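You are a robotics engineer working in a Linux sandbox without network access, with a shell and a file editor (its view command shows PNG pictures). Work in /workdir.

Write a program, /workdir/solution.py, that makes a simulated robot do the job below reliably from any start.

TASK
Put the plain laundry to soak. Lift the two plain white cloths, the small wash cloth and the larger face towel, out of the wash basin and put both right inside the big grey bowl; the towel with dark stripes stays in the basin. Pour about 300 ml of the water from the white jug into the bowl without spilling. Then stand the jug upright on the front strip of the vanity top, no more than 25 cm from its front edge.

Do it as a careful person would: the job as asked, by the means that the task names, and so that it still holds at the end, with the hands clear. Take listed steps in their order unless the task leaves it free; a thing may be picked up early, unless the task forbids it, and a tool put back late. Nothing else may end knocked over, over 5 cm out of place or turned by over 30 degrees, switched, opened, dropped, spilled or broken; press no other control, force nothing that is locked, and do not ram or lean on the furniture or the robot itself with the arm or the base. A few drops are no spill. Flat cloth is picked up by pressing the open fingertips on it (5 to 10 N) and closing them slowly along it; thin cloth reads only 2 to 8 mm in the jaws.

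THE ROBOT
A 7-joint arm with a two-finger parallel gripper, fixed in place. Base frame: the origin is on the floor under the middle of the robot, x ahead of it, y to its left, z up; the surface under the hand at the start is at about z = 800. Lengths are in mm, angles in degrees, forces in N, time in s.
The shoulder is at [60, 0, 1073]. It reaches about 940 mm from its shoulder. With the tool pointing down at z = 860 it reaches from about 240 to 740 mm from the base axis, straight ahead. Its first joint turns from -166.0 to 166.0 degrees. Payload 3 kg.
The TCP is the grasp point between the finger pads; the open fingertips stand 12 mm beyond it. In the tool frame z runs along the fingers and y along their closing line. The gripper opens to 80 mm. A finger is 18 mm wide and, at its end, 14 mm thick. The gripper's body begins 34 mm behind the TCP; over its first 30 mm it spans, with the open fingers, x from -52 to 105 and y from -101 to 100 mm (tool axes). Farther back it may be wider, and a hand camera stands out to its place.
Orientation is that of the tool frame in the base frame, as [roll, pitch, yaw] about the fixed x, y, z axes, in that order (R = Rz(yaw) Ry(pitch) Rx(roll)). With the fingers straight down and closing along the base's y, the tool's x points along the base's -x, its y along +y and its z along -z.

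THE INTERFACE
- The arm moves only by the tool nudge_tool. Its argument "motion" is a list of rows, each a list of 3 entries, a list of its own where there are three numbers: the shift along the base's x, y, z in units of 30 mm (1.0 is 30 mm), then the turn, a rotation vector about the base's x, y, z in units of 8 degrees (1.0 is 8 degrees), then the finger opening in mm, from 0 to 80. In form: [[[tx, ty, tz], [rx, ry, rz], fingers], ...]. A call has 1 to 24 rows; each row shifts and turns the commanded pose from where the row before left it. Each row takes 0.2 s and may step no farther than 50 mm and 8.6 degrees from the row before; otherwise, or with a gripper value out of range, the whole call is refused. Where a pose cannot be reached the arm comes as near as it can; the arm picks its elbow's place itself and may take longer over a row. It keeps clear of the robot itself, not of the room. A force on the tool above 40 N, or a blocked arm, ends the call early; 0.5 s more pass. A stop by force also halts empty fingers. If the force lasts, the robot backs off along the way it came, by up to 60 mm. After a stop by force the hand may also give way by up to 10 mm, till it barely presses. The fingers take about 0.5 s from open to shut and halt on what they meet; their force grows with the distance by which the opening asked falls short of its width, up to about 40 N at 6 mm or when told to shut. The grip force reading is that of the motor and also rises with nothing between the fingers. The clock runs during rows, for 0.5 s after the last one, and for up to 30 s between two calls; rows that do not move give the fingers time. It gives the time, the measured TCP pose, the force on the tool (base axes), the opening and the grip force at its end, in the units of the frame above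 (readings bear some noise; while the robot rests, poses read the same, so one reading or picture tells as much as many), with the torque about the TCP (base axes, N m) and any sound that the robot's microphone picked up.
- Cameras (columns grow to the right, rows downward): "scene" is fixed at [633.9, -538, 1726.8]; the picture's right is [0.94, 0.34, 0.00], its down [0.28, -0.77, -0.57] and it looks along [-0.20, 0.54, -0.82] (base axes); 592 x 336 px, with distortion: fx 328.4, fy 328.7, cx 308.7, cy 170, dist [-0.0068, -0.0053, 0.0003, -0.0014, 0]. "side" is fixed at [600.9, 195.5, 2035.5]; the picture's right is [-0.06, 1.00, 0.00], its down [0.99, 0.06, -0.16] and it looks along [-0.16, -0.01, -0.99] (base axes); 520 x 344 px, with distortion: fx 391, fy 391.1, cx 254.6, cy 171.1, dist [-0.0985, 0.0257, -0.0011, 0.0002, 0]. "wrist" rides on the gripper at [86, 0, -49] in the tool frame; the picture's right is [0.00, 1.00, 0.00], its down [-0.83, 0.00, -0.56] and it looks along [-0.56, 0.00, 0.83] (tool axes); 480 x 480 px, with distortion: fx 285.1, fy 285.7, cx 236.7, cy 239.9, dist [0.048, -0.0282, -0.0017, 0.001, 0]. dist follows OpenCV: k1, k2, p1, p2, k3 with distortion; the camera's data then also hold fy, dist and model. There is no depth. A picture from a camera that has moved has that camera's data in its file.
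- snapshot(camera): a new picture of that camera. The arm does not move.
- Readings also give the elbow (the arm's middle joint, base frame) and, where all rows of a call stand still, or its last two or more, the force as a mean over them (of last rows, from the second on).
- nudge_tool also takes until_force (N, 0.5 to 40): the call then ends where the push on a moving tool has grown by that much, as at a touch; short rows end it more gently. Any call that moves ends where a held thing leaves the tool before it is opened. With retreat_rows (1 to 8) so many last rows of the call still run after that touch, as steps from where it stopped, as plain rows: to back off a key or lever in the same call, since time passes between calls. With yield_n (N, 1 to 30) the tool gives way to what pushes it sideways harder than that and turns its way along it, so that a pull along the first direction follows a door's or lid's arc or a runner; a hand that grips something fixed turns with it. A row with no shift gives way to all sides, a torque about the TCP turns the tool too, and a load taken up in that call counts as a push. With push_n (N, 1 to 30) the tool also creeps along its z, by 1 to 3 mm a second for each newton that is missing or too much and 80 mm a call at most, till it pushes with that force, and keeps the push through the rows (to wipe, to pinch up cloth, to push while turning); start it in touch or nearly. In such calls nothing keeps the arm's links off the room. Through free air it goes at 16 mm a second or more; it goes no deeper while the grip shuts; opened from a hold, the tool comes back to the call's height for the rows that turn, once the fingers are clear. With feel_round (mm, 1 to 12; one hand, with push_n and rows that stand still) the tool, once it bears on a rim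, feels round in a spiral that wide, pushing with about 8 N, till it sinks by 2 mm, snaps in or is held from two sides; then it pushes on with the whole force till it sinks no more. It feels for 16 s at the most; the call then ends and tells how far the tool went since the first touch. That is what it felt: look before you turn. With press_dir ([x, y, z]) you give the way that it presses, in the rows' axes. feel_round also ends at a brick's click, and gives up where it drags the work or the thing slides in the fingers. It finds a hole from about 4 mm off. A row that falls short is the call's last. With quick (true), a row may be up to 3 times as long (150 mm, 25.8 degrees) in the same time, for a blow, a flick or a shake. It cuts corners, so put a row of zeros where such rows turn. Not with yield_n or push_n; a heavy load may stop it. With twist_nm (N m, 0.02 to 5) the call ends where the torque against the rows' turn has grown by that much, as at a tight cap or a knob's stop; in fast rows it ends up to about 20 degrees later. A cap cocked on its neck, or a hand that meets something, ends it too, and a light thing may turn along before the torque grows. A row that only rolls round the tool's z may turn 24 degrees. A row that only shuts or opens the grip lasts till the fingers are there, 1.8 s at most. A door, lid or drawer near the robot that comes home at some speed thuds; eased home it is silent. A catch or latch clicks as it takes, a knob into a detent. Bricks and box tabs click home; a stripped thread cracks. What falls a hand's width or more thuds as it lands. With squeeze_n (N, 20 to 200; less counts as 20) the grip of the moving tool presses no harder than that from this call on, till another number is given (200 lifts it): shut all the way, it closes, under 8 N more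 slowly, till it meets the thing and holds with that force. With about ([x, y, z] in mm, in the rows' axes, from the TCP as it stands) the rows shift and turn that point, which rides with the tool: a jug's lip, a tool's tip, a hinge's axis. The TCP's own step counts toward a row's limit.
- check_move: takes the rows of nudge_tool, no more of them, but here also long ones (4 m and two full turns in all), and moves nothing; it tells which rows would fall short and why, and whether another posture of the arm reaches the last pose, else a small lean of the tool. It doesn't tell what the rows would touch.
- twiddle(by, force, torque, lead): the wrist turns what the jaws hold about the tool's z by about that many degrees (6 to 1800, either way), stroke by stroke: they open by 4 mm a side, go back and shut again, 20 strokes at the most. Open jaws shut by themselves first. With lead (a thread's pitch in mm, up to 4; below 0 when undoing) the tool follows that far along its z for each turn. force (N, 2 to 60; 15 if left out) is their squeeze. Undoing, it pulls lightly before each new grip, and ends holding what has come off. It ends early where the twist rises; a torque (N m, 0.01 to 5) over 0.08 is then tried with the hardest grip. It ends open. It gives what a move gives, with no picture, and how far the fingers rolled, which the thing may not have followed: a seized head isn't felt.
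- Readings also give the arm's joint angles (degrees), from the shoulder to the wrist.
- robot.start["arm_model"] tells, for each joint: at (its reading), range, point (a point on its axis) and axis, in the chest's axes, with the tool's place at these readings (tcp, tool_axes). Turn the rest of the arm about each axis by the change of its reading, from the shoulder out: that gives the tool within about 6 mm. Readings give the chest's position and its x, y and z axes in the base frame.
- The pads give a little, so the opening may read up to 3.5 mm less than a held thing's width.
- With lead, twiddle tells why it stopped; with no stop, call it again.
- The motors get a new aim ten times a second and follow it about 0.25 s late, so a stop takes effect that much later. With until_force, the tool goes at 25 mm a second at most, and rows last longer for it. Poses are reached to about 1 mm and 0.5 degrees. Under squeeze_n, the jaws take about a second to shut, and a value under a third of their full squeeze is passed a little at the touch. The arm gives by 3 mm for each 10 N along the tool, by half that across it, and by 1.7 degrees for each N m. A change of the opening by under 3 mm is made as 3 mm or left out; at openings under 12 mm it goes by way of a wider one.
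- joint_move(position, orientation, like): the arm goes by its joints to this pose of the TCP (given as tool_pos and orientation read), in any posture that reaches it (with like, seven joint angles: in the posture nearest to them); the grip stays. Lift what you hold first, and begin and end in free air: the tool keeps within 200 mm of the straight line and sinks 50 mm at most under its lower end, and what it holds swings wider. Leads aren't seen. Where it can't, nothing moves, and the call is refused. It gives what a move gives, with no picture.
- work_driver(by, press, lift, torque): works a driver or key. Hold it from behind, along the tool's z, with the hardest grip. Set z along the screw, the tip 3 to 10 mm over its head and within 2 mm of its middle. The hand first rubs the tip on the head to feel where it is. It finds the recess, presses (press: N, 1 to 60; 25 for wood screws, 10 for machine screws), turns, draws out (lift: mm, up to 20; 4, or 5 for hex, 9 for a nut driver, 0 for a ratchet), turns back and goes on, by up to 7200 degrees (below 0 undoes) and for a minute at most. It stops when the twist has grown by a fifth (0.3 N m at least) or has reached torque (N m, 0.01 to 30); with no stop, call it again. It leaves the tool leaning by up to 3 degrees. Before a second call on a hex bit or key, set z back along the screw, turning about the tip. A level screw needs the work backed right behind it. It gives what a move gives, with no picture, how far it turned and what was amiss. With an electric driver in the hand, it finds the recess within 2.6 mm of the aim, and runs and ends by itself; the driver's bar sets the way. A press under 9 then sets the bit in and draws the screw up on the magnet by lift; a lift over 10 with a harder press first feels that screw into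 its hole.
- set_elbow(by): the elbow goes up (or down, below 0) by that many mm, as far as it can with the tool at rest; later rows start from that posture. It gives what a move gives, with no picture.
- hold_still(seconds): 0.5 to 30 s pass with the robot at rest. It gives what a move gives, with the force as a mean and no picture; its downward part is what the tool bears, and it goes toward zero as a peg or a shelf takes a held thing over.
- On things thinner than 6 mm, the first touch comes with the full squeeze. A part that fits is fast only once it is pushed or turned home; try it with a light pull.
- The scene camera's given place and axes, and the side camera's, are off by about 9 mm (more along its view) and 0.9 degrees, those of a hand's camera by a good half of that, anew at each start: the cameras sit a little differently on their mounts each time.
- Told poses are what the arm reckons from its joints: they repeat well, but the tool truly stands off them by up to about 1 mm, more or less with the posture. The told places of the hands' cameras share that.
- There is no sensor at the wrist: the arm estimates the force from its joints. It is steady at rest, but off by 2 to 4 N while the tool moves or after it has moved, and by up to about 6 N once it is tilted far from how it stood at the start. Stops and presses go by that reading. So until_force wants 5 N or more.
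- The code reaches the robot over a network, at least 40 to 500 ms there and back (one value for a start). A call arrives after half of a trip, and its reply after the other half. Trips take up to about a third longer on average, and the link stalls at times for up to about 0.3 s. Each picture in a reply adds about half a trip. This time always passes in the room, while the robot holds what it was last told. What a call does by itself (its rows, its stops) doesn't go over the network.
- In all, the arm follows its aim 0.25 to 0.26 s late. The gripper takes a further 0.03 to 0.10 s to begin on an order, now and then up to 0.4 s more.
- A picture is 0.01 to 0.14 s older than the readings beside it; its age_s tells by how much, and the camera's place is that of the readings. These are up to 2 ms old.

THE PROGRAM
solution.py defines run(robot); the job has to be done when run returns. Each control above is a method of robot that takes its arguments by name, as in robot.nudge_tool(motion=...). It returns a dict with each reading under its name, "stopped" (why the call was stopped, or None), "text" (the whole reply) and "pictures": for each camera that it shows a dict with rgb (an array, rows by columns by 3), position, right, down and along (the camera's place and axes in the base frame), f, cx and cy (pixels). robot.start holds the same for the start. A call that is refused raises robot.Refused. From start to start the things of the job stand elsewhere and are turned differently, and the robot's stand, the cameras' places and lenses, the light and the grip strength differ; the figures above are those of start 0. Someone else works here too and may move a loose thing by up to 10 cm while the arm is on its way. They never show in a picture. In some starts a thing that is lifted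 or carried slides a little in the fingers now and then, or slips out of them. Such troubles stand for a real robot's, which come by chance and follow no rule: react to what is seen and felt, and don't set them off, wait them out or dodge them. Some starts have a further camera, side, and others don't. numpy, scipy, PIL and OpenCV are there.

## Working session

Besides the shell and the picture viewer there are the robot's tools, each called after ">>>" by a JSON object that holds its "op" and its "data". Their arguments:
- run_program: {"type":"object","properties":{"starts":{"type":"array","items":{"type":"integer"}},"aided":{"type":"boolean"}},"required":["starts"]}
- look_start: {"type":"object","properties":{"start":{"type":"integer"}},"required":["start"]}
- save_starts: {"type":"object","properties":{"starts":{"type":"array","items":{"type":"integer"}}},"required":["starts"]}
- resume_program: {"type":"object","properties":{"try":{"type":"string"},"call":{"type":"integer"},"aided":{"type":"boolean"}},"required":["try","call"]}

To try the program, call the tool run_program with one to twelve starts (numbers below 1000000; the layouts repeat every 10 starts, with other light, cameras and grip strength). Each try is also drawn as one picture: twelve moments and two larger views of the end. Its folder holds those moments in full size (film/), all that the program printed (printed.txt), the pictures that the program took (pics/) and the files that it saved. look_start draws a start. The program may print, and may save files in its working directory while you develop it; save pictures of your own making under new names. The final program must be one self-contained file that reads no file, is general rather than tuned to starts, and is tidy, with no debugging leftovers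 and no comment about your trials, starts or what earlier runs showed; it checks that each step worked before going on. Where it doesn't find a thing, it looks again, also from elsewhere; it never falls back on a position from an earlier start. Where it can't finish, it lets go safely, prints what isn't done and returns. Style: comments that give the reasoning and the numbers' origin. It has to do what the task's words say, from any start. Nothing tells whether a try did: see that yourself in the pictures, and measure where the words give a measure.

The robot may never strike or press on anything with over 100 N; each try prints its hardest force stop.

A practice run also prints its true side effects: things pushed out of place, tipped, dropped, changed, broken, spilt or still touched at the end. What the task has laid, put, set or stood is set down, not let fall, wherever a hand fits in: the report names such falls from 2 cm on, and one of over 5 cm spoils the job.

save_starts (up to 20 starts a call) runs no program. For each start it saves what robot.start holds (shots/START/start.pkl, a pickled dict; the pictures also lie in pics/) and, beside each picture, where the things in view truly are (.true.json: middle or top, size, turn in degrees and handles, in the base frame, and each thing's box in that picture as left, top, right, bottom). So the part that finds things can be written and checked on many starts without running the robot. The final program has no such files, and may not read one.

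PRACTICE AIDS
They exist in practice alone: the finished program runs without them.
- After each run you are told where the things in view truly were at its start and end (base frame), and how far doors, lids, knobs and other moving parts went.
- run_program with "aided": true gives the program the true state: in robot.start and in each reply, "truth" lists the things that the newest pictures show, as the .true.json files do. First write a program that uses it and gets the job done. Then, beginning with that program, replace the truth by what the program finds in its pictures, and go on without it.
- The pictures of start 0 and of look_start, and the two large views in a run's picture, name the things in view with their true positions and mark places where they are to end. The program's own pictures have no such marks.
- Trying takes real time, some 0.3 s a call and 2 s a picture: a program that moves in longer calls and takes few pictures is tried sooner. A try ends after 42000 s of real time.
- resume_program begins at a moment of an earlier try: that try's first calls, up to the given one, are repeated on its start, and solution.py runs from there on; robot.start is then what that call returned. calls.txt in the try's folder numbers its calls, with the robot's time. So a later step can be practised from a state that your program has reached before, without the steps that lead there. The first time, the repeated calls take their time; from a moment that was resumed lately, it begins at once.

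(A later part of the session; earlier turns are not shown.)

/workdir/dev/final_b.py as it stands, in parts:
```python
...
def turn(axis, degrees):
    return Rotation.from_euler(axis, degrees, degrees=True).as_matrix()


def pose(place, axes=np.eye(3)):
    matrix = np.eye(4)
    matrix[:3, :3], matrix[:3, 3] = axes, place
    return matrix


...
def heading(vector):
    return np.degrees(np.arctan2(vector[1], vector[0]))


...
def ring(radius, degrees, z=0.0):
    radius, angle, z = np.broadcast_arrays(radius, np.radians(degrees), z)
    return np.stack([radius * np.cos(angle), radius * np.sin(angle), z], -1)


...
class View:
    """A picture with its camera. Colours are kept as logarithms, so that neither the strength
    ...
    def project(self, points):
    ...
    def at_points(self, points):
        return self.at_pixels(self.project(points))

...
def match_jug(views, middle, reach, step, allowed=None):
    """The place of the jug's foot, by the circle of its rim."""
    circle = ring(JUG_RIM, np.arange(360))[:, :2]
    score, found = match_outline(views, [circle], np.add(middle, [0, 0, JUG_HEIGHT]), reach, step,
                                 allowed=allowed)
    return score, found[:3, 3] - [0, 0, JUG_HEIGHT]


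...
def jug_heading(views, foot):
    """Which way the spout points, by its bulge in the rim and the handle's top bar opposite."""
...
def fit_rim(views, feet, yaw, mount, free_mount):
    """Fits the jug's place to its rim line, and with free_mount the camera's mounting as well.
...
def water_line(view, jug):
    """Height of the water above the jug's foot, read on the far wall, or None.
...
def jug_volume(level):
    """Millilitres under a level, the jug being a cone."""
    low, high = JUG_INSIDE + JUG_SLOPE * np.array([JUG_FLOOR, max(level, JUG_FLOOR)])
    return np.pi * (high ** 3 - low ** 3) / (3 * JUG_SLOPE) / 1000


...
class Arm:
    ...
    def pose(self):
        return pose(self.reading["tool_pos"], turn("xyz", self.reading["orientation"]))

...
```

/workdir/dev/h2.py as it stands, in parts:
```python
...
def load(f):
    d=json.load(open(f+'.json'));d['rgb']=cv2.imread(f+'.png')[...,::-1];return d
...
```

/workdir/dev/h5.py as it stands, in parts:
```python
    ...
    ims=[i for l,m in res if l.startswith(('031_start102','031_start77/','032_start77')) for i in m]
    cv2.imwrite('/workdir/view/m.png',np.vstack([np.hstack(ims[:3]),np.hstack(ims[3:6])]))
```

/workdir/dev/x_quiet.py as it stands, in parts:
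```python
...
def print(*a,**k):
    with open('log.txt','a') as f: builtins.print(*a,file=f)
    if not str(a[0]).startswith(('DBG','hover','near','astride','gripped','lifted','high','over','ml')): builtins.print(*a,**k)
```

```bash
cd /workdir && sed -n 1000,1477p solution.py
```

```text
def search_jug(arm):
    """Looks down on the front of the top, stretch by stretch."""
    for along in (0, -220, 200, -600):
        place = into_base(arm.room.vanity, [170, along, 70])
        view = arm.look(place, 500, arm.bearing(place), 15)
        foot = spot_jug(arm, view, place, 330) if view else None
        if foot is not None:
            return foot
    raise GiveUp("the white jug was not found standing on the top")


def measure_jug(arm, foot, calibrate=False):
    """Looks into the jug from several sides. Notes its pose and gives the millilitres in it."""
    room = arm.room
    # (distance, side, slant): at a slant of 27 degrees the far wall shows down to the bottom.
    stations = [(240, -50, 27), (240, 60, 27)]
    if calibrate:
        stations = [(430, 0, 12), (280, -45, 50), (240, -80, 27), (250, 20, 0), (240, 130, 27)]
    for attempt in range(4):
        foot = at_height(foot[:2], room.top)
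        room.jug = pose(foot) if room.jug is None else pose(foot, room.jug[:3, :3])
        views = [arm.look(foot + [0, 0, 100], distance, arm.bearing(foot) + side + 15 * attempt,
                          slant) for distance, side, slant in stations]
        views = [view for view in views if view]
        feet = [spot_jug(arm, view, foot, 130) for view in views]
        if len(views) >= max(2, len(stations) - 1) and all(f is not None for f in feet):
            yaw, mount = 0.0, arm.mount
            for _ in range(2):          # the second fit knows where the spout is
                jug, mount, share = fit_rim(views, feet, yaw, mount, calibrate)
                score, yaw = jug_heading(views, jug[:3, 3])
                jug, feet = pose(jug[:3, 3], turn("z", yaw)), [jug[:3, 3]] * len(views)
            levels = [water_line(view, jug) for view in views
                      if abs(view.pose[2, 2] + np.cos(np.radians(27))) < 0.03]
            levels = [level for level in levels if level is not None]
            # Had it been moved between the views, one of them would not show the fitted rim.
            if share > 0.15 and score > 0.3 and levels and np.ptp(levels) < 3:
                room.jug, arm.mount = jug, mount
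                return jug_volume(np.mean(levels))
        foot = search_jug(arm)
    raise GiveUp("the jug and its water level could not be measured")


def follow_jug(arm):
    """Makes sure by a glance that the jug still stands where the arm's paths allow for it."""
    foot = arm.room.jug[:3, 3]
    view = arm.look(foot + [0, 0, 100], 400, arm.bearing(foot), 20)
    seen = spot_jug(arm, view, foot, 130) if view else None
    if seen is None or np.linalg.norm(seen - foot) > 8:
        measure_jug(arm, search_jug(arm) if seen is None else seen)


def survey(arm):
    room = arm.room
    views, overview = [find_bowl(arm)], arm.picture("scene")
    find_vanity(arm, views)
    foot = spot_jug(arm, views[-1], into_base(room.vanity, [170, 0, 0]), 400)
    measure_jug(arm, search_jug(arm) if foot is None else foot, calibrate=True)
    # The jug's foot tells the top's height; with that and the camera's true mounting, the
    # first pictures give bowl and vanity to a few millimetres.
    room.top = room.jug[2, 3]
    for view in views:
        view.remount(arm.mount)
    _, room.bowl = match_bowl(views[:1], [*room.bowl[:2, 3], room.top], 40)
    if not place_vanity(room, views):
        find_vanity(arm, views)
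    aim_scene_camera(arm, overview)


# ------------------------------------------------------------------------------------------
# Step 2: laundry
# ------------------------------------------------------------------------------------------

CARRY_HEIGHT = 440.0    # a towel held near its middle hangs 200 mm; the bowl is 150 high
CLOTH_OPENING = 70.0
CLOTH_BITE = 28.0       # the TCP goes this far into a heap: deep enough for its top piece only
STRIPED_SIDE = 100.0    # the crumpled striped towel reaches no farther to the side of its stripes,
STRIPED_END = 210.0     # and no farther than this along its length
PILE_HEIGHTS = 55.0, 85.0   # to which one cloth, and two, pile up under the fingers
SWINGS = 0, 18, -18     # a second look is taken from a side, where gloss and shadows differ


def scan(arm, middle, half, highest, distance, yaw, slant):
    """The heap round a place in the vanity frame, from four views set in a diamond."""
    target = into_base(arm.room.vanity, middle)
    for swing in SWINGS:
        views = [arm.look(target + ring(ahead, yaw + swing), distance, yaw + swing, slant, sideways)
                 for ahead, sideways in ((-75, 0), (0, 13), (60, 0), (0, -13))]
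        if all(views):
            return Heap(views, arm.room, grid(middle[:2], half, CELL), highest)
    raise GiveUp("the hand camera could not get a view of the laundry")


def scan_basin(arm, swing):
    """The heap in the basin and the place of the stripes on it."""
    for further in SWINGS:
        heap = scan(arm, [*BASIN_MIDDLE, -80], BASIN_HALF + 40, 110, 460,
                    heading(arm.room.vanity[:, 0]) + swing + further, 28)
        stripes = heap.stripes()
        if stripes is not None:
            return heap, stripes
    raise GiveUp("the striped towel is not to be seen in the basin")


def scan_way(arm, swing):
    """What lies between basin and bowl, seen from the basin's side, in under the bowl's rim."""
    bowl = into_frame(arm.room.vanity, arm.room.bowl[:3, 3])[:2]
    middle = at_height((bowl + BASIN_MIDDLE) / 2, 0.0)
    yaw = arm.bearing(into_base(arm.room.vanity, middle)) + np.copysign(80, bowl[1])
    return scan(arm, middle, 210, 100, 400, yaw + swing, 15)


def scan_bowl(arm, swing):
    """The heap in the bowl. Aiming 60 mm beyond its middle keeps it out from behind the fingers."""
    bearing = arm.bearing(arm.room.bowl[:, 3]) + swing
    target = arm.room.bowl[:3, 3] + ring(60.0, bearing, 40.0)
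    return scan(arm, into_frame(arm.room.vanity, target), 260, 200, 500, bearing, 14)


def plan_pinch(arm, heap, spot):
    """Poses high up, above the spot, and in the cloth; None if out of reach. The fingers should
    close across a ridge and get well into it, but never astride the bowl's rim; the hand leans
    where reach or a wall call for that."""
    room, bearing = arm.room, arm.bearing(spot)
    high = spot + ring(120.0, heading(room.bowl[:3, 3] - spot))
    high[2] = room.top + CARRY_HEIGHT
    # Held up this high, the hand cannot point straight down beyond 560 mm from the shoulder.
    stretch = max(np.linalg.norm((high - arm.model.points[0])[:2]) - 530, 0) / 5
    tips = np.array([[x, side * (CLOTH_OPENING / 2 + y), FINGERTIP]
                     for side, x, y in product((-1, 1), (-9, 9), (0, 14))])
    leans = [(0, 0), (0, 36), *product((0, 40, -40), (12, 24)), (90, 12), (-90, 12), (180, 20)]
    plans, costs = [], []
    for (side, lean), spin in product(leans, range(-90, 181, 15)):
        axes = leaning(bearing + side, lean, bearing + spin)
        ends = spot + tips @ axes.T
        ground = room.ground(ends)
        if room.ground(spot) - ground.min() > BOWL_HEIGHT / 2:
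            continue
        # Thin cloth is pressed against the ground: the way down ends by force, 3 mm before this.
        bite = min(CLOTH_BITE, (ends[:, 2] - ground).min() / -axes[2, 2] + 3)
        if bite < -FINGERTIP - 10:      # a fingertip would bear on something beside the cloth
            continue
        pinch = pose(spot + bite * axes[:, 2], axes)
        plans.append([pose(high, leaning(arm.bearing(high), stretch, bearing + spin)),
                      pinch @ pose([0, 0, -120]), pinch])
        ridge = spot[2] - heap.top[heap.cells(ends)][:, 2].mean()
        costs.append(0.25 * lean + abs(spin - 30) / 30 - 2 * bite - ridge)
    if not plans:
        return None
    rated = arm.rate(plans, costs)
    if rated.min() > arm.rate(plans, costs, with_jug=False).min() + 12:
        move_jug_aside(arm, spot)
        rated = arm.rate(plans, costs)
    return plans[rated.argmin()] if np.isfinite(rated.min()) else None


def lay_cloth(arm, height):
    """Lowers the hanging cloth into the bowl's middle till the TCP is that high over its bottom,
    and lets go. False if the cloth was lost on the way."""
    for _ in range(3):
        low = arm.room.bowl[:3, 3] + [0, 0, height]
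        spins = arm.bearing(low) + np.arange(-90, 181, 15)
        plans = [[raised(p, arm.room.top + CARRY_HEIGHT - low[2]), p]
                 for p in (pose(low, leaning(0, 0, spin)) for spin in spins)]
        over, down = plans[arm.choose(plans, abs(spins - split_pose(arm.pose)[6]) / 10,
                                      "lay the cloth down")]
        arrived = arm.move([over], mm=32)
        if not arm.holding:
            return False
        if arrived and not follow_bowl(arm):
            break
    else:
        raise GiveUp("the way of the cloth was blocked")
    if arm.move([raised(down, 25)], mm=28):
        arm.move([down], until_force=10)
    if arm.holding and gap(arm.pose, down)[0] > 45:
        raise GiveUp("the cloth could not be lowered")
    arm.grip(CLOTH_OPENING)
    arm.opening = 80.0
    arm.move([raised(down, arm.room.top + 260 - down[2, 3])], mm=28)
    return True


def carry_cloth(arm, heap, spot, height):
    """Takes the cloth at spot into the bowl. False if it was missed or slipped on the way."""
    plan = plan_pinch(arm, heap, spot)
    if plan is None:
        return False
    high, above, pinch = plan
    arm.opening = CLOTH_OPENING
    if not arm.travel(high):
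        raise GiveUp("there is no free way to the cloth")
    if arm.move([above, pinch @ pose([0, 0, -22])], mm=32):
        arm.move([pinch], until_force=7)
        arm.grip(0)
        arm.way_back = [high, above, pinch]
    arm.move([above, high] if arm.holding else [above], mm=28)
    if arm.holding:
        arm.reading = arm.robot.hold_still(seconds=1.0)     # the wet cloth drips into the basin
        if lay_cloth(arm, height):
            return True
    arm.grip(80)
    return False


def move_laundry(arm):
    """Carries plain cloth till none is seen in the basin, on the way, or over the bowl's rim.
    Counting trips would not do, as one pinch may take both cloths."""
    room = arm.room
    heap, stripes = scan_basin(arm, 0)
    # The plain cloths lie on the side where the heap reaches farthest from the stripes.
    far_end = heap.top[heap.cloth][heap.away_from(stripes)[heap.cloth].argmax()]
    plain_side = ring(1.0, heading(far_end - stripes))

    def plain_hold(heap):
        beyond = (((heap.top - stripes) @ plain_side > STRIPED_SIDE)
                  | (heap.away_from(stripes) > STRIPED_END))
        return heap.best_hold(beyond & (outside_bowl(room.bowl, heap.top) > 15))

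    pile, misses, swing = PILE_HEIGHTS[0], 0, 0
    for _ in range(8):
        spot = plain_hold(heap)
        if spot is None:
            find_bowl(arm)
            heap = scan_way(arm, swing)
            spot = plain_hold(heap)
        if spot is None:
            heap = scan_bowl(arm, swing)
            spot = heap.over_rim(room.bowl)
            soaking = heap.cloth & (outside_bowl(room.bowl, heap.top) < 0)
            if spot is None and soaking.any():
                return
        if spot is not None and carry_cloth(arm, heap, spot, pile):
            pile = PILE_HEIGHTS[1]
        else:
            misses += 1
            swing = SWINGS[misses % len(SWINGS)]
        follow_jug(arm)
        heap, stripes = scan_basin(arm, swing)
    raise GiveUp("the plain cloths could not all be got into the bowl")


# ------------------------------------------------------------------------------------------
# Step 3: water
# ------------------------------------------------------------------------------------------

WANTED = 300.0
LIP = np.array([JUG_RIM + SPOUT, 0.0, JUG_HEIGHT])
JUG_OPENING = 36.0      # leaves 16 mm to each side of the wall, and 10 mm to the handle
JUG_BITES = 24.0, 14.0  # 24 leaves 8 mm from rim to hand; 14 lets the hand overhang the bowl
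JUG_SQUEEZE = 30.0      # N, five times its weight: a harder grip jolts the water if the jug shifts
FULL_SQUEEZE = 200.0    # this value lifts the limit
LIFT_PACE = 8.0         # mm a row: a full jug comes off the top at no more than 40 mm a second
POUR_CLEARANCE = 28.0   # between the jug's lowest point and the bowl's rim
STRIP_MIDDLE = 125.0    # of the 250 mm front strip: jug and handle are then wholly within it
CARRY_PACE = {"mm": 25, "degrees": 5}   # gentle enough for the water to slosh by a few mm only
# The jug's gauge: the millilitres that stay in it at a tilt. They follow from its cone, with the
# water standing 4 to 8 mm over the lip when it stops running.
STAYS, AT_TILT = [0, 66, 132, 208, 343, 600, 1000], [84.0, 77.1, 71.3, 65.3, 58.8, 47.0, 25.0]


def rim_grip(bite, side, flip):
    """The hand's pose in the jug frame. The round handle would swivel between flat pads, and
    the body is too wide for the jaws, so they take the wall from above, beside the handle. There
    the inner finger stays dry, and the weight bears on the pads' faces rather than on friction."""
    azimuth = 180 + 22 * side
    cone = np.degrees(np.arctan(JUG_SLOPE))
    height = JUG_HEIGHT - bite
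    return pose(ring(JUG_INSIDE + JUG_SLOPE * height + JUG_WALL / 2, azimuth, height),
                turn("z", azimuth) @ turn("y", cone) @ turn("z", 90 * flip) @ DOWN)


def pouring(room, aim, tilt):
    """The jug's pose with its lip over the bowl's middle and its bottom just clear of the rim."""
    axes = turn("z", aim) @ turn("y", tilt)
    lip_over_bottom = max((axes @ (LIP - [JUG_INSIDE + JUG_WALL, 0, 0]))[2], 0)
    lip = room.bowl[:3, 3] + [0, 0, BOWL_HEIGHT + POUR_CLEARANCE + lip_over_bottom]
    return pose(lip - axes @ LIP, axes)


def plan_pour(arm, tilt):
    """The grip, and the direction to pour in, that suit the arm best from taking to tilting."""
    room = arm.room
    options, plans, costs = [], [], []
    for bite, side, flip, aim in product(JUG_BITES, (1, -1), (1, -1), range(0, 360, 20)):
        grip = rim_grip(bite, side, flip)
        taking = [raised(room.jug, by) @ grip for by in (130, 0, BOWL_HEIGHT + POUR_CLEARANCE)]
        tilting = [pouring(room, aim, share * tilt) @ grip for share in (0, 0.5, 1)]
        options.append((grip, aim))
        plans.append(taking + tilting)
        costs.append(abs(split_pose(tilting[0])[6] - split_pose(taking[0])[6]) / 15 - 2 * bite)
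    best = arm.choose(plans, costs, "take the jug and tilt it over the bowl", with_jug=False)
    return options[best]


def check_hold(arm, hold):
    """The hold as it is now; the old one if the picture is unclear. The jug may have slid down
    till its rim is at the fingertips, so all of that stretch is searched, short slides preferred.
    """
    view = arm.picture()
    farthest = max(JUG_HEIGHT + FINGERTIP - hold[2, 3], 0)
    seen, sharp = max((fit_hold(view, arm.pose, raised(hold, slide))
                       for slide in np.arange(0, farthest + 4, 8)),
                      key=lambda fit: fit[1] - 0.006 * gap(fit[0], hold)[0])
    return seen if sharp > 0.5 else hold


def firmly_held(arm, hold, grip):
    """Whether the pads still lie flat on the wall, and with most of their length under the rim."""
    slid, turned = gap(hold, grip)
    return arm.holding and arm.width < 8 and slid < 15 and turned < 15


def release_jug(arm):
    arm.grip(JUG_OPENING, squeeze_n=FULL_SQUEEZE)
    arm.move([raised(arm.pose, 90)], mm=20)
    arm.opening = 80.0


def set_jug_down(arm, hold):
    """Lowers the jug to its place, feels its way on till the top bears it, and lets go."""
    stand = arm.room.jug @ hold
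    if arm.holding and arm.move([raised(stand, 15)], mm=20):
        arm.move([raised(stand, -40)], mm=3, until_force=7)
    release_jug(arm)


def take_jug(arm, grip, lift):
    """Grips the jug and lifts it by that much. Gives the hold as the camera then sees it, or
    None, with the jug standing and the hand clear, if it was not there or did not stay firm."""
    room = arm.room
    hold, hand = grip, room.jug @ grip
    if not arm.travel(raised(hand, 130)):
        raise GiveUp("there is no free way to the jug")
    foot = spot_jug(arm, arm.picture(), room.jug[:3, 3], 130)
    if foot is None or np.linalg.norm(foot - room.jug[:3, 3]) > 7:
        return None
    arm.opening = JUG_OPENING
    # From 10 mm over the rim on, a touch can only mean that the jug is not where it was seen.
    if (arm.move([raised(hand, max(JUG_BITES) + FINGERTIP + 10)], mm=25)
            and arm.move([hand], until_force=8)):
        hold, sharp = fit_hold(arm.picture(), arm.pose, grip)
        if sharp > 0.4 and gap(hold, grip)[0] < 8:
            arm.grip(0, squeeze_n=JUG_SQUEEZE)
            arm.way_back = [raised(hand, by) for by in (200, 45, -5)]
            lifted = arm.holding and arm.move([raised(hand, lift)], mm=LIFT_PACE)
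            hold = check_hold(arm, hold)
            if lifted and firmly_held(arm, hold, grip):
                return hold
            print("The jug did not stay firm in the fingers; it is taken anew.")
    set_jug_down(arm, hold)
    return None


def stand_jug(arm, hold, abreast):
    """Stands the jug in the middle of the front strip, as nearly abreast of a place as it can."""
    room = arm.room
    if not arm.holding:
        release_jug(arm)
        return
    hold = check_hold(arm, hold)
    level = (arm.pose @ np.linalg.inv(hold))[2, 3] - room.top
    along = into_frame(room.vanity, abreast)[1]
    jugs, costs = [], []
    for shift, spin in product(range(-120, 241, 40), range(-90, 91, 30)):
        foot = into_base(room.vanity, [STRIP_MIDDLE, along + shift, 0])
        if outside_bowl(room.bowl, foot) > HANDLE_OUT + 40:
            jugs.append(pose(foot, turn("z", spin) @ room.jug[:3, :3]))
            costs.append(abs(shift) / 20 + abs(spin) / 15)
    best = arm.choose([[raised(jug, by) @ hold for by in (level, 0, 90)] for jug in jugs], costs,
                      "stand the jug on the front strip", with_jug=False)
    if not arm.move([raised(jugs[best], level) @ hold], **CARRY_PACE) and arm.holding:
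        raise GiveUp("the jug's way to the front strip was blocked")
    room.jug = jugs[best]
    set_jug_down(arm, check_hold(arm, hold))


def tilt_over_bowl(arm, grip, hold, aim, tilt):
    """Carries the jug over the bowl, pours, and rights it. Gives the hold, and whether it has
    poured: it does not if the jug has slid so far from the intended grip as to need a new one."""
    room = arm.room
    start = pouring(room, aim, 0) @ hold
    if not arm.move([raised(arm.pose, start[2, 3] - arm.pose[2, 3]), start], **CARRY_PACE):
        return hold, False
    hold = check_hold(arm, hold)
    if not firmly_held(arm, hold, grip):
        return hold, False
    arm.grip(0, squeeze_n=FULL_SQUEEZE)         # tilted, the jug's weight twists it on the pads
    follow_bowl(arm)

    def tilt_through(first, last, per_row):
        return arm.move([pouring(room, aim, angle) @ hold for angle in np.linspace(
            first, last, int(abs(last - first) / per_row) + 2)[1:]], **CARRY_PACE)

    # Briskly till shortly before the water reaches the lip, then at 6 degrees a second, which
    # keeps the stream under 130 ml a second and within the spout. The last degrees are a move of
    # their own: it starts from the measured pose, and so takes out the arm's give.
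    first_drop = np.interp(np.interp(-tilt, np.negative(AT_TILT), STAYS) + WANTED, STAYS, AT_TILT)
    poured = (tilt_through(0, first_drop - 9, 4) and tilt_through(first_drop - 9, tilt - 2, 1.2)
              and tilt_through(tilt - 2, tilt, 1.2))
    if poured:
        arm.reading = arm.robot.hold_still(seconds=3.5)     # the stream dies away
    reached = np.degrees(np.arccos(min((arm.pose @ np.linalg.inv(hold))[2, 2], 1)))
    if arm.holding and not tilt_through(reached, 0, 4.5) and arm.holding:
        raise GiveUp("the jug could not be righted")
    return hold, poured and arm.holding


def move_jug_aside(arm, spot):
    """Clears the forearm's way to a spot in the basin: 180 mm along the front strip, on the side
    away from the bowl, is wider than half the forearm and the jug with its handle."""
    room = arm.room
    side = np.sign((spot - room.bowl[:3, 3]) @ room.vanity[:3, 1])
    for _ in range(3):
        hold = take_jug(arm, plan_pour(arm, 0)[0], 20)
        if hold is not None:
            stand_jug(arm, hold, spot + 180 * side * room.vanity[:3, 1])
        measure_jug(arm, room.jug[:3, 3])
        if hold is not None:
            return


def pour_water(arm):
    """Pours, stands the jug and looks into it, till the wanted amount is out of it and it is on
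    the front strip. Finding its rim, round and at the right height, shows that it is upright."""
    room = arm.room
    full = measure_jug(arm, room.jug[:3, 3])
    tilt = planned = np.interp(full - WANTED, STAYS, AT_TILT)
    for _ in range(6):
        follow_bowl(arm)
        grip, aim = plan_pour(arm, tilt)
        hold, poured = take_jug(arm, grip, BOWL_HEIGHT + POUR_CLEARANCE), False
        if hold is not None:
            if tilt > 0:
                hold, poured = tilt_over_bowl(arm, grip, hold, aim, tilt)
            stand_jug(arm, hold, room.jug[:3, 3])
        left = measure_jug(arm, room.jug[:3, 3])
        from_edge = into_frame(room.vanity, room.jug[:3, 3])[0]
        print(f"{full - left:.0f} of the jug's {full:.0f} ml are poured, "
              f"and it stands {from_edge:.0f} mm from the front edge.")
        if full - left > WANTED - 30:           # 30 ml are twice the error of the readings
            tilt = 0.0
            if abs(from_edge - STRIP_MIDDLE) < STRIP_MIDDLE - JUG_RIM:
                return
        elif poured:                            # top up, by 70 ml at a time at the most
            tilt += min(planned - np.interp(left, STAYS, AT_TILT), 6.0)
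    raise GiveUp("six goes with the jug were not enough")


# ------------------------------------------------------------------------------------------
# The job
# ------------------------------------------------------------------------------------------

def let_go(arm):
    """Puts what is still held back where it was taken, and lifts the hand clear of everything."""
    if arm.holding:
        high, above, down = arm.way_back
        upright = pose([*arm.pose[:2, 3], max(arm.pose[2, 3], high[2, 3])], high[:3, :3])
        if arm.move([upright, high, above], **CARRY_PACE):
            arm.move([down], until_force=8)
        else:                           # blocked: set it down on whatever is underneath
            arm.move([raised(arm.pose, arm.room.top - arm.pose[2, 3])], until_force=8)
        arm.grip(JUG_OPENING)
        arm.move([arm.pose @ pose([0, 0, -90])], mm=20)
    arm.travel(arm.at_ease(arm.bearing(arm.pose[:, 3])))


def run(robot):
    arm = Arm(robot, Room())
    still_to_do = ["the plain cloths into the bowl", "300 ml poured, the jug on the front strip"]
    try:
        survey(arm)
        move_laundry(arm)
        print("The plain cloths are in the bowl, and the striped towel is still in the basin.")
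        del still_to_do[0]
        pour_water(arm)
    except (GiveUp, robot.Refused) as reason:
        print(f"Not done or not confirmed: {'; '.join(still_to_do)}. Reason: {reason}.")
    let_go(arm)
```

```bash
cd /workdir && for s in 110 111 112 113 114 115 116 117 118 119; do echo "== $s"; awk '{c=substr($4,1,1); if($4=="snapshot")c="."; if($4=="hold_still")c="H("$2")"; if($4=="joint_move")c="J"; printf "%s",c}' runs/035_start$s/calls.txt; echo; done; ls runs/035_start117/pics | grep png | tr '\n' ' '
```

```text
== 110
.n.J.n.Jn.n.n.n.n.nn.n.n.n.nnnnnH(60.8)n.nnnnn.n.n.n.n.n.n.n.n.n.n.n.n.n.n.n..n.nn.nn.n.n.nnnH(149.5)n.n.nnnnn.n.n.n.n.n.n.n.n.n.n.n
== 111
.n..n.Jn.n.n.n.n.Jn.n.n.n.nnnnnH(62.3)n.nnnnn.n.Jn.n.n.n.n.n.n.n.n.n.n.n.n.n..n.nn.nn.n.n.nnnH(156.7)n.n.nnnnn.n.n
== 112
.n..n.n.n.n.n.n.n.n.n.n.nnnnnH(61.5)n.nnnnn.n.n.n.n.nnnnnH(110.7)n.nnnnn.Jn.n.n.n.n.n.n.n.n.n.n.Jn.n.n.n..n.nn.nn.n.n.nnnH(215.2)n.n.nnnnn.n.n
== 113
.n.J.n.n.n.Jn.n.n.Jn.n.n.n.nnnnnH(62.9)n.nnnnn.n.Jn.n.n.n.Jn.n.n.n.n.n.n.n.n.n..n.nn.nn.n.n.nnnH(164.2)n.n.nnnnn.n.n
== 114
.n..n.n.n.Jn.n.n.Jn.n.n.n.nnnnnH(69.8)n.nnnnn.n.Jn.n.n.n.n.n.n.n.n.n.Jn.n.n.n..n.nn.nn.n.n.nnnH(187.2)n.n.nnnnn.n.n
== 115
.n..n.n.n.Jn.n.n.Jn.n.n.n.nnnnnH(55.6)n.nnnnn.n.n.n.n.n.n.n.n.n.n.n.n.n.n.n..n.nn.nn.n.n.nnnH(140.7)n.n.nnnnn.n.n
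== 116
.n.J.n.n.Jn.n.n.n.n.n.n.n.nnnnnH(58.8)n.nnnnn.n.n.n.n.n.n.n.n.n.n.n.n.n.n.n..n.nn.nn.n.n.nnnH(148.9)n.n.nnnnn.n.n.n.n.n.n.n.n.n.n.n
== 117
.n..n.Jn.n.n.n.n.n.n.n.n.nn.nn.nn..n.nnnnnn.Jn.nnnnnH(97.4)n.nnnnn.n.n.n.n.nnnnnH(140.7)n.nnnnn.Jn.n.n.n.n.Jn.n.n.n.n.n.n.n.n.Jn..n.nn.nn.n.n.nnnH(231.7)n.n.nnnnn.n.n
== 118
.n..n.Jn.n.n.n.n.nn.n.n.n.nnnnnH(61.8)n.nnnnn.n.n.n.n.n.n.n.n.n.n.n.n.n.n.n..n.nn.nn.n.n.nnnH(154.9)n.n.nnnnn.n.n.n.n.n
== 119
.n..n.n.n.n.Jn.n.n.n.n.n.nnnnnH(57.8)n.nnnnn.n.n.n.n.n.Jn.n.n.n.n.n.n.n.n.n..n.nn.nn.n.n.nnnH(145.3)n.n.nnnnn.n.n
000_scene.png 000_side.png 000_wrist.png 001_scene.png 003_wrist.png 004_scene.png 006_wrist.png 010_wrist.png 013_wrist.png 015_wrist.png 018_wrist.png 020_wrist.png 023_wrist.png 025_wrist.png 027_wrist.png 029_wrist.png 034_wrist.png 038_wrist.png 041_wrist.png 042_wrist.png 045_wrist.png 054_wrist.png 058_wrist.png 069_scene.png 076_wrist.png 079_wrist.png 081_wrist.png 083_wrist.png 086_wrist.png 097_scene.png 104_wrist.png 107_wrist.png 110_wrist.png 112_wrist.png 114_wrist.png 116_wrist.png 120_wrist.png 122_wrist.png 124_wrist.png 126_wrist.png 129_wrist.png 131_wrist.png 133_wrist.png 135_wrist.png 137_wrist.png 141_wrist.png 142_scene.png 144_wrist.png 147_wrist.png 151_wrist.png 153_wrist.png 155_scene.png 162_wrist.png 164_wrist.png 171_wrist.png 173_wrist.png 
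```

View /workdir/runs/035_start117/film.png

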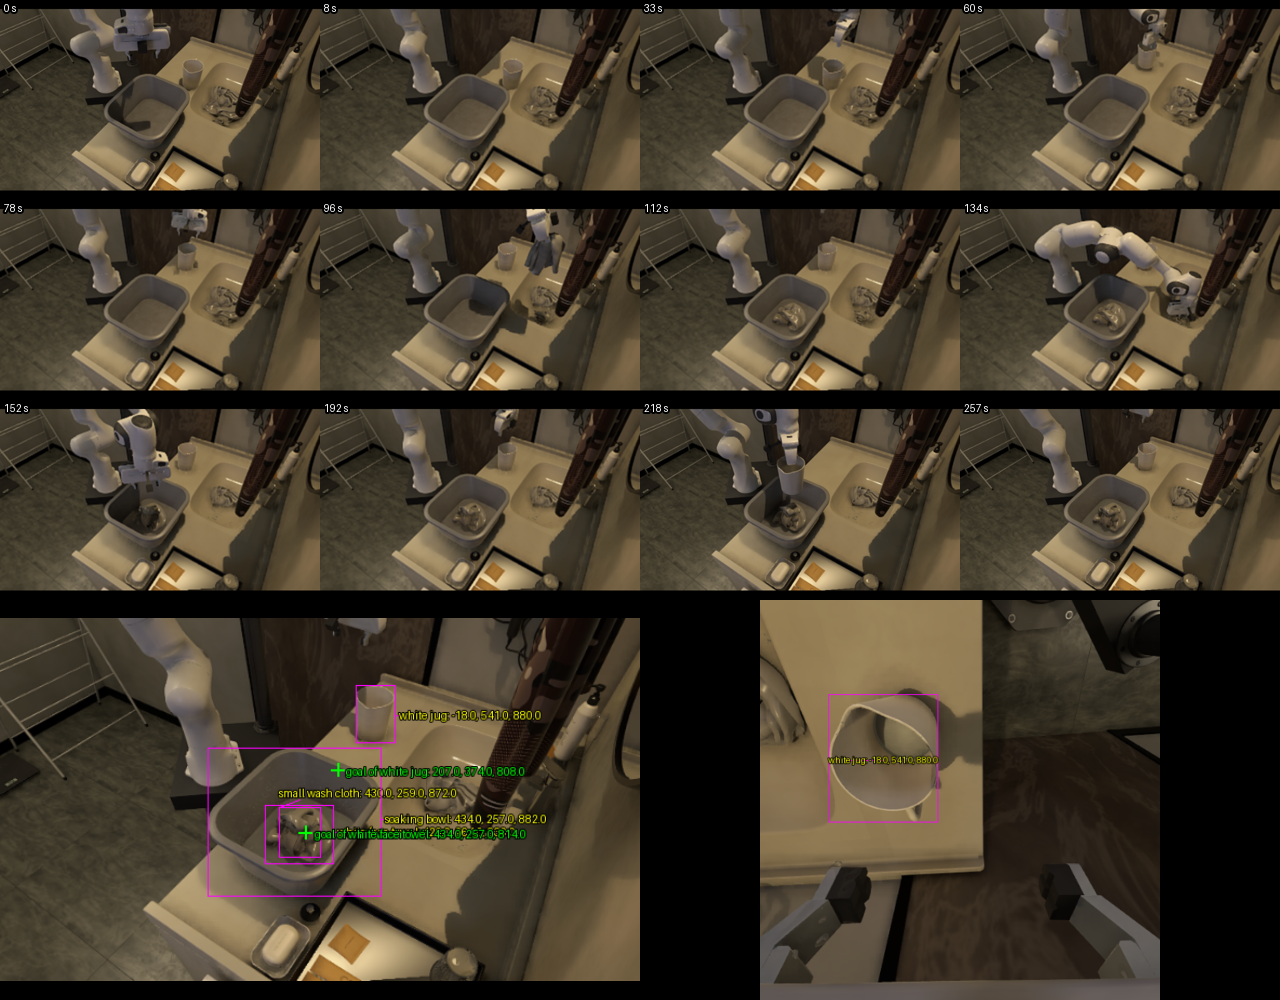

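```bash
cd /workdir && ls dev | tr '\n' ' '; echo; ls runs/035_start110/pics | grep png | tr '\n' ' '; echo; ls runs/035_start116/pics | grep png | tr '\n' ' '; echo; ls runs/035_start118/pics | grep png | tr '\n' ' '; echo; cat runs/035_start110/pics/003_wrist.json
```

```text
b1.py build.sh c0.py c1.py c2.py ed.py final_018.py final_b.py h0.pkl h1.py h2.py h3.py h4.py h5.py h6.pkl h6.py j1.py j2.py j3.py j4.py judge035.py k1.py kin0.py lib0.py m0.npy mock.py mont.py mp.py mp2.py p1.py pr.sh probe_lift.py probe_slow.py probe_t.py s1.py s2.py s3.py s4.py s5.py s6.py s7.py s8.py s9.py sol.py sol_011.py src_018 t1.py t2.py t3.py t4.py t5.py truth.py vis0.py x_collect.py x_dbg.py x_drop.py x_elbow.py x_force.py x_jug.py x_jug2.py x_laundry.py x_quiet.py x_trace.py 
000_scene.png 000_side.png 000_wrist.png 001_scene.png 003_wrist.png 006_scene.png 008_wrist.png 012_wrist.png 015_wrist.png 017_wrist.png 020_wrist.png 022_wrist.png 026_wrist.png 028_wrist.png 030_wrist.png 033_wrist.png 044_scene.png 052_wrist.png 054_wrist.png 056_wrist.png 059_wrist.png 061_wrist.png 064_wrist.png 066_wrist.png 068_wrist.png 071_wrist.png 073_wrist.png 075_wrist.png 078_wrist.png 080_wrist.png 082_wrist.png 085_wrist.png 087_wrist.png 088_scene.png 090_wrist.png 094_wrist.png 098_wrist.png 100_wrist.png 103_scene.png 111_wrist.png 113_wrist.png 120_wrist.png 123_wrist.png 125_wrist.png 127_wrist.png 130_wrist.png 132_wrist.png 134_wrist.png 137_wrist.png 139_wrist.png 141_wrist.png 144_wrist.png 
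000_scene.png 000_side.png 000_wrist.png 001_scene.png 003_wrist.png 006_scene.png 008_wrist.png 011_wrist.png 014_wrist.png 017_wrist.png 019_wrist.png 022_wrist.png 025_wrist.png 027_wrist.png 029_wrist.png 031_wrist.png 042_scene.png 050_wrist.png 052_wrist.png 054_wrist.png 057_wrist.png 059_wrist.png 062_wrist.png 064_wrist.png 066_wrist.png 069_wrist.png 071_wrist.png 073_wrist.png 076_wrist.png 078_wrist.png 080_wrist.png 083_wrist.png 085_wrist.png 086_scene.png 088_wrist.png 092_wrist.png 096_wrist.png 098_wrist.png 101_scene.png 109_wrist.png 111_wrist.png 118_wrist.png 121_wrist.png 123_wrist.png 125_wrist.png 128_wrist.png 130_wrist.png 132_wrist.png 135_wrist.png 137_wrist.png 139_wrist.png 142_wrist.png 
000_scene.png 000_side.png 000_wrist.png 001_scene.png 003_wrist.png 004_scene.png 006_wrist.png 010_wrist.png 013_wrist.png 015_wrist.png 018_wrist.png 020_wrist.png 024_wrist.png 026_wrist.png 029_wrist.png 031_wrist.png 042_scene.png 050_wrist.png 052_wrist.png 054_wrist.png 057_wrist.png 059_wrist.png 062_wrist.png 064_wrist.png 066_wrist.png 069_wrist.png 071_wrist.png 074_wrist.png 076_wrist.png 078_wrist.png 081_wrist.png 083_wrist.png 086_wrist.png 087_scene.png 089_wrist.png 093_wrist.png 097_wrist.png 099_wrist.png 102_scene.png 110_wrist.png 112_wrist.png 119_wrist.png 122_wrist.png 124_wrist.png 126_wrist.png 129_wrist.png 
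{"position": [306.4, -33.0, 1363.1], "right": [0.1292, 0.9917, -0.0002], "down": [0.957, -0.1247, 0.2622], "along": [0.26, -0.034, -0.9651], "f": 285.1, "cx": 236.7, "cy": 239.9, "fy": 285.7, "dist": [0.048, -0.0282, -0.0017, 0.001, 0], "model": "radial", "age_s": 0.035}
```

```bash
cd /workdir && cat > dev/w1.py <<'EOF'
import sys,json,glob,pickle
import numpy as np
from PIL import Image
sys.path.insert(0,'dev')
import importlib.util
spec=importlib.util.spec_from_file_location('S','dev/final_b.py');S=importlib.util.module_from_spec(spec);spec.loader.exec_module(S)
def pic(f):
    d=json.load(open(f[:-4]+'.json'));d['rgb']=np.array(Image.open(f).convert('RGB'));return d
J={110:((416,364,794),(360,362)),111:((380,-173,805),(414,-151)),112:((527,242,800),(481,244)),113:((361,166,802),(398,168)),114:((392,117,804),(425,114)),115:((210,384,807),(222,419)),116:((254,463,806),(205,424)),117:((160,538,808),(-18,541)),118:((328,252,799),(400,252)),119:((361,-190,795),(376,-206))}
def spot(v,near,top,cal):
    sc,f=max((S.match_jug([v],[*near[:2],top+off],60,2.0) for off in ([0] if not cal else range(-24,25,8))),key=lambda m:m[0])
    return sc,f
def meas(files,near,top,mount,cal):
    views=[S.View(pic(f),mount,True) for f in files]
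    sp=[spot(v,near,top,cal) for v in views];feet=[s[1] for s in sp]
    yaw=0.
    for _ in range(2):
        jug,mount,share=S.fit_rim(views,feet,yaw,mount,cal)
        score,yaw=S.jug_heading(views,jug[:3,3])
        jug,feet=S.pose(jug[:3,3],S.turn('z',yaw)),[jug[:3,3]]*len(views)
    use=[(f,v) for f,v in zip(files,views) if abs(v.pose[2,2]+np.cos(np.radians(27)))<0.03]
    lv=[S.water_line(v,jug) for f,v in use]
    print('  ',[f[-13:-10] for f in files],'spot',[round(float(s[0]),2) for s in sp],'jug',jug[:3,3].round(1),yaw,'share %.2f head %.2f'%(share,score),lv,[None if l is None else round(S.jug_volume(l)) for l in lv])
    return jug,mount,[(f,mount,jug) for f,v in use]
if __name__=='__main__':
  out={}
  for s in map(int,sys.argv[1:]):
    fs=sorted(glob.glob(f'runs/035_start{s}/pics/*_wrist.png'))
    print(s)
    jug,mount,u=meas(fs[3:8],J[s][0],800,np.zeros(6),True)
    out[s]=[u]
    sl=[abs(json.load(open(f[:-4]+'.json'))['along'][2]+np.cos(np.radians(27)))<0.01 and json.load(open(f[:-4]+'.json'))['position'][2]<1140 for f in fs]
    i=8
    while i<len(fs)-1:
        if sl[i] and sl[i+1]:
            d=json.load(open(fs[i][:-4]+'.json'));near=np.array(d['position'])+240*np.array(d['along'])
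            out[s].append(meas(fs[i:i+2],near,jug[2,3],mount,False)[2]);i+=2
        else:i+=1
    pickle.dump(out[s],open(f'dev/w_{s}.pkl','wb'))
EOF
nproc; for s in 110 111 112 113 114 115 116 117 118 119; do (python dev/w1.py $s > /tmp/w$s.txt 2>&1 &) ; done; sleep 45; cat /tmp/w11?.txt
```

```text
2
110
   ['012', '015', '017', '020', '022'] spot [0.77, 0.78, 0.76, 0.82, 0.8] jug [429.1 379.2 794.8] 50.0 share 0.68 head 0.77 [np.float64(53.5), np.float64(52.5)] [393, 385]
   ['085', '087'] spot [0.7, 0.83] jug [428.3 379.1 795.7] 50.0 share 0.63 head 0.64 [np.float64(55.0), np.float64(57.0)] [405, 422]
   ['120', '123'] spot [0.69, 0.78] jug [373.1 377.3 794.9] 51.0 share 0.68 head 0.75 [np.float64(19.5), np.float64(34.0)] [123, 236]
   ['127', '130'] spot [0.68, 0.77] jug [373.  377.3 794.6] 51.0 share 0.67 head 0.74 [np.float64(18.5), np.float64(-2.5)] [116, 0]
   ['134', '137'] spot [0.71, 0.75] jug [373.1 377.1 794.8] 51.0 share 0.58 head 0.75 [np.float64(19.0), np.float64(85.5)] [119, 666]
   ['141', '144'] spot [0.72, 0.75] jug [373.1 377.2 794.8] 51.0 share 0.55 head 0.73 [np.float64(20.0), None] [127, None]
111
   ['010', '013', '015', '018', '020'] spot [0.83, 0.86, 0.8, 0.81, 0.75] jug [ 385.2 -154.5  805.8] 75.0 share 0.71 head 0.62 [np.float64(53.5), np.float64(54.0)] [393, 397]
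   ['085', '087'] spot [0.83, 0.73] jug [ 385.3 -154.4  806.2] 74.0 share 0.36 head 0.67 [np.float64(53.5), np.float64(54.0)] [393, 397]
   ['120', '123'] spot [0.86, 0.76] jug [ 419.6 -131.8  806.7] 74.0 share 0.42 head 0.64 [np.float64(14.5), np.float64(15.5)] [85, 93]
112
   ['009', '011', '014', '016', '019'] spot [0.79, 0.88, 0.79, 0.83, 0.75] jug [526.7 220.  799.7] -91.0 share 0.47 head 0.72 [np.float64(54.0), np.float64(54.0)] [397, 397]
   ['111', '113'] spot [0.79, 0.85] jug [525.9 220.5 800.3] -90.0 share 0.43 head 0.68 [np.float64(54.5), np.float64(53.5)] [401, 393]
   ['144', '147'] spot [0.81, 0.91] jug [480.2 223.1 800.3] -90.0 share 0.49 head 0.66 [np.float64(15.5), None] [93, None]
113
   ['011', '013', '017', '019', '022'] spot [0.86, 0.85, 0.77, 0.82, 0.76] jug [361.1 144.6 801.6] -89.0 share 0.55 head 0.76 [np.float64(54.5), np.float64(55.0)] [401, 405]
   ['087', '090'] spot [0.82, 0.83] jug [360.9 144.9 802.2] -89.0 share 0.59 head 0.65 [np.float64(54.5), np.float64(55.5)] [401, 409]
   ['122', '124'] spot [0.78, 0.84] jug [397.9 147.  802.5] -89.0 share 0.54 head 0.65 [np.float64(15.0), np.float64(15.0)] [89, 89]
114
   ['009', '011', '015', '018', '021'] spot [0.87, 0.84, 0.8, 0.84, 0.74] jug [371.7 118.1 804.8] 174.0 share 0.60 head 0.66 [np.float64(55.0), np.float64(56.0)] [405, 413]
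   ['089', '092'] spot [0.88, 0.75] jug [371.6 118.  805.4] 174.0 share 0.55 head 0.60 [np.float64(54.5), np.float64(55.5)] [401, 409]
   ['125', '127'] spot [0.87, 0.78] jug [405.2 115.6 805.4] 174.0 share 0.47 head 0.54 [np.float64(13.5), np.float64(14.5)] [78, 85]
115
   ['009', '011', '015', '017', '020'] spot [0.82, 0.84, 0.76, 0.83, 0.69] jug [190.7 377.6 807. ] -162.0 share 0.68 head 0.69 [np.float64(51.5), np.float64(53.0)] [376, 389]
   ['082', '085'] spot [0.76, 0.75] jug [190.2 377.5 807.8] -162.0 share 0.43 head 0.60 [np.float64(51.5), np.float64(51.0)] [376, 372]
   ['119', '121'] spot [0.85, 0.8] jug [209.2 403.7 807.2] -132.0 share 0.51 head 0.51 [np.float64(10.5), np.float64(12.0)] [55, 67]
116
   ['011', '014', '017', '019', '022'] spot [0.82, 0.93, 0.78, 0.79, 0.69] jug [251.2 443.4 805. ] -96.0 share 0.49 head 0.78 [np.float64(55.0), np.float64(55.0)] [405, 405]
   ['083', '085'] spot [0.83, 0.81] jug [250.6 443.2 805.9] -97.0 share 0.56 head 0.56 [np.float64(53.5), np.float64(56.0)] [393, 413]
   ['118', '121'] spot [0.8, 0.81] jug [202.1 403.7 806.3] -96.0 share 0.60 head 0.59 [np.float64(15.5), np.float64(74.5)] [93, 570]
   ['125', '128'] spot [0.82, 0.82] jug [202.1 404.4 806. ] -96.0 share 0.44 head 0.45 [np.float64(15.0), np.float64(22.5)] [89, 146]
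   ['132', '135'] spot [0.79, 0.78] jug [202.  404.2 805.9] -96.0 share 0.56 head 0.60 [np.float64(15.0), np.float64(18.0)] [89, 112]
   ['139', '142'] spot [0.81, 0.75] jug [202.  404.6 805. ] -96.0 share 0.65 head 0.55 [np.float64(15.5), np.float64(15.5)] [93, 93]
117
   ['010', '013', '015', '018', '020'] spot [0.73, 0.85, 0.77, 0.83, 0.81] jug [178.  527.6 807. ] -27.0 share 0.40 head 0.70 [np.float64(53.0), np.float64(54.0)] [389, 397]
   ['054', '058'] spot [0.8, 0.79] jug [  0.  530.2 807. ] -27.0 share 0.53 head 0.65 [np.float64(53.5), np.float64(54.0)] [393, 397]
   ['137', '141'] spot [0.79, 0.78] jug [-1.00e-01  5.30e+02  8.07e+02] -27.0 share 0.51 head 0.69 [np.float64(53.5), np.float64(55.0)] [393, 405]
   ['171', '173'] spot [0.81, 0.78] jug [4.000e-01 5.309e+02 8.067e+02] -28.0 share 0.49 head 0.64 [np.float64(14.5), None] [85, None]
118
   ['010', '013', '015', '018', '020'] spot [0.79, 0.85, 0.77, 0.82, 0.72] jug [309.6 261.5 799.5] 152.0 share 0.74 head 0.66 [np.float64(56.0), np.float64(57.0)] [413, 422]
   ['083', '086'] spot [0.83, 0.74] jug [309.4 261.3 799.5] 152.0 share 0.69 head 0.64 [np.float64(55.5), np.float64(56.5)] [409, 418]
   ['119', '122'] spot [0.86, 0.74] jug [381.1 261.3 799.6] 152.0 share 0.74 head 0.61 [np.float64(18.0), np.float64(55.0)] [112, 405]
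   ['126', '129'] spot [0.79, 0.75] jug [381.1 261.3 799.6] 152.0 share 0.69 head 0.66 [np.float64(19.5), np.float64(19.5)] [123, 123]
119
   ['009', '011', '014', '018', '021'] spot [0.81, 0.83, 0.77, 0.75, 0.79] jug [ 343.8 -200.6  795.8] -149.0 share 0.38 head 0.78 [np.float64(53.5), np.float64(54.0)] [393, 397]
   ['083', '086'] spot [0.8, 0.84] jug [ 343.6 -200.7  796.6] -148.0 share 0.55 head 0.65 [np.float64(54.0), np.float64(54.5)] [397, 401]
   ['118', '121'] spot [0.77, 0.84] jug [ 358.  -216.9  796.4] -148.0 share 0.55 head 0.67 [np.float64(14.5), np.float64(15.0)] [85, 89]
```

```bash
cd /workdir && cat > dev/w2.py <<'EOF'
import sys,pickle,cv2
sys.path.insert(0,'dev')
from w1 import *
from scipy import ndimage
def unwrap(view,jug):
    heights = np.arange(130.0, -6.0, -0.5)[:, None]
    far = S.heading(jug[:3, 3] - view.place) + np.arange(-45, 45, 0.5)
    wall = jug[:3, 3] + S.ring(S.JUG_INSIDE + S.JUG_SLOPE * heights, far, heights)
    colour, seen = view.at_points(wall)
    share = (jug[2, 3] + S.JUG_HEIGHT - view.place[2]) / (wall[..., 2:] - view.place[2])
    at_mouth = view.place + (wall - view.place) * share - jug[:3, 3]
    seen &= np.linalg.norm(at_mouth[..., :2], axis=-1) < S.JUG_RIM - 5
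    return heights,colour,seen
if __name__=='__main__':
  tiles=[]
  for a in sys.argv[1:]:
    s,n=a.split(':')
    for g in pickle.load(open(f'dev/w_{s}.pkl','rb')):
        for f,mount,jug in g:
            if f[-13:-10]==n:
                v=S.View(pic(f),mount,True)
                h,c,seen=unwrap(v,jug)
                px=v.project(jug[:3,3]+[0,0,110]).astype(int)
                im=pic(f)['rgb'];crop=cv2.resize(im[max(px[1]-130,0):px[1]+130,max(px[0]-130,0):px[0]+130],(272,272))
                rgb=np.clip((np.exp(c)-6)*1.5,0,255).astype(np.uint8)
                tint=c@np.array([-0.72,1,-0.28]);t=np.clip(128+(tint-np.median(tint))*1500,0,255)*seen
                t=np.dstack([t]*3).astype(np.uint8)
                tile=np.hstack([crop,rgb,t]).copy()
                cv2.putText(tile,a+' %s'%S.water_line(v,jug),(4,16),0,0.5,(255,255,0),1)
                tiles.append(tile)
  if len(tiles)%2:tiles.append(tiles[0]*0)
  Image.fromarray(np.vstack([np.hstack(tiles[i:i+2]) for i in range(0,len(tiles),2)])).save('view/m.png')
EOF
python dev/w2.py 110:120 110:123 110:137 110:144 116:118 116:121 118:119 118:122
```

```text
(no output)
```

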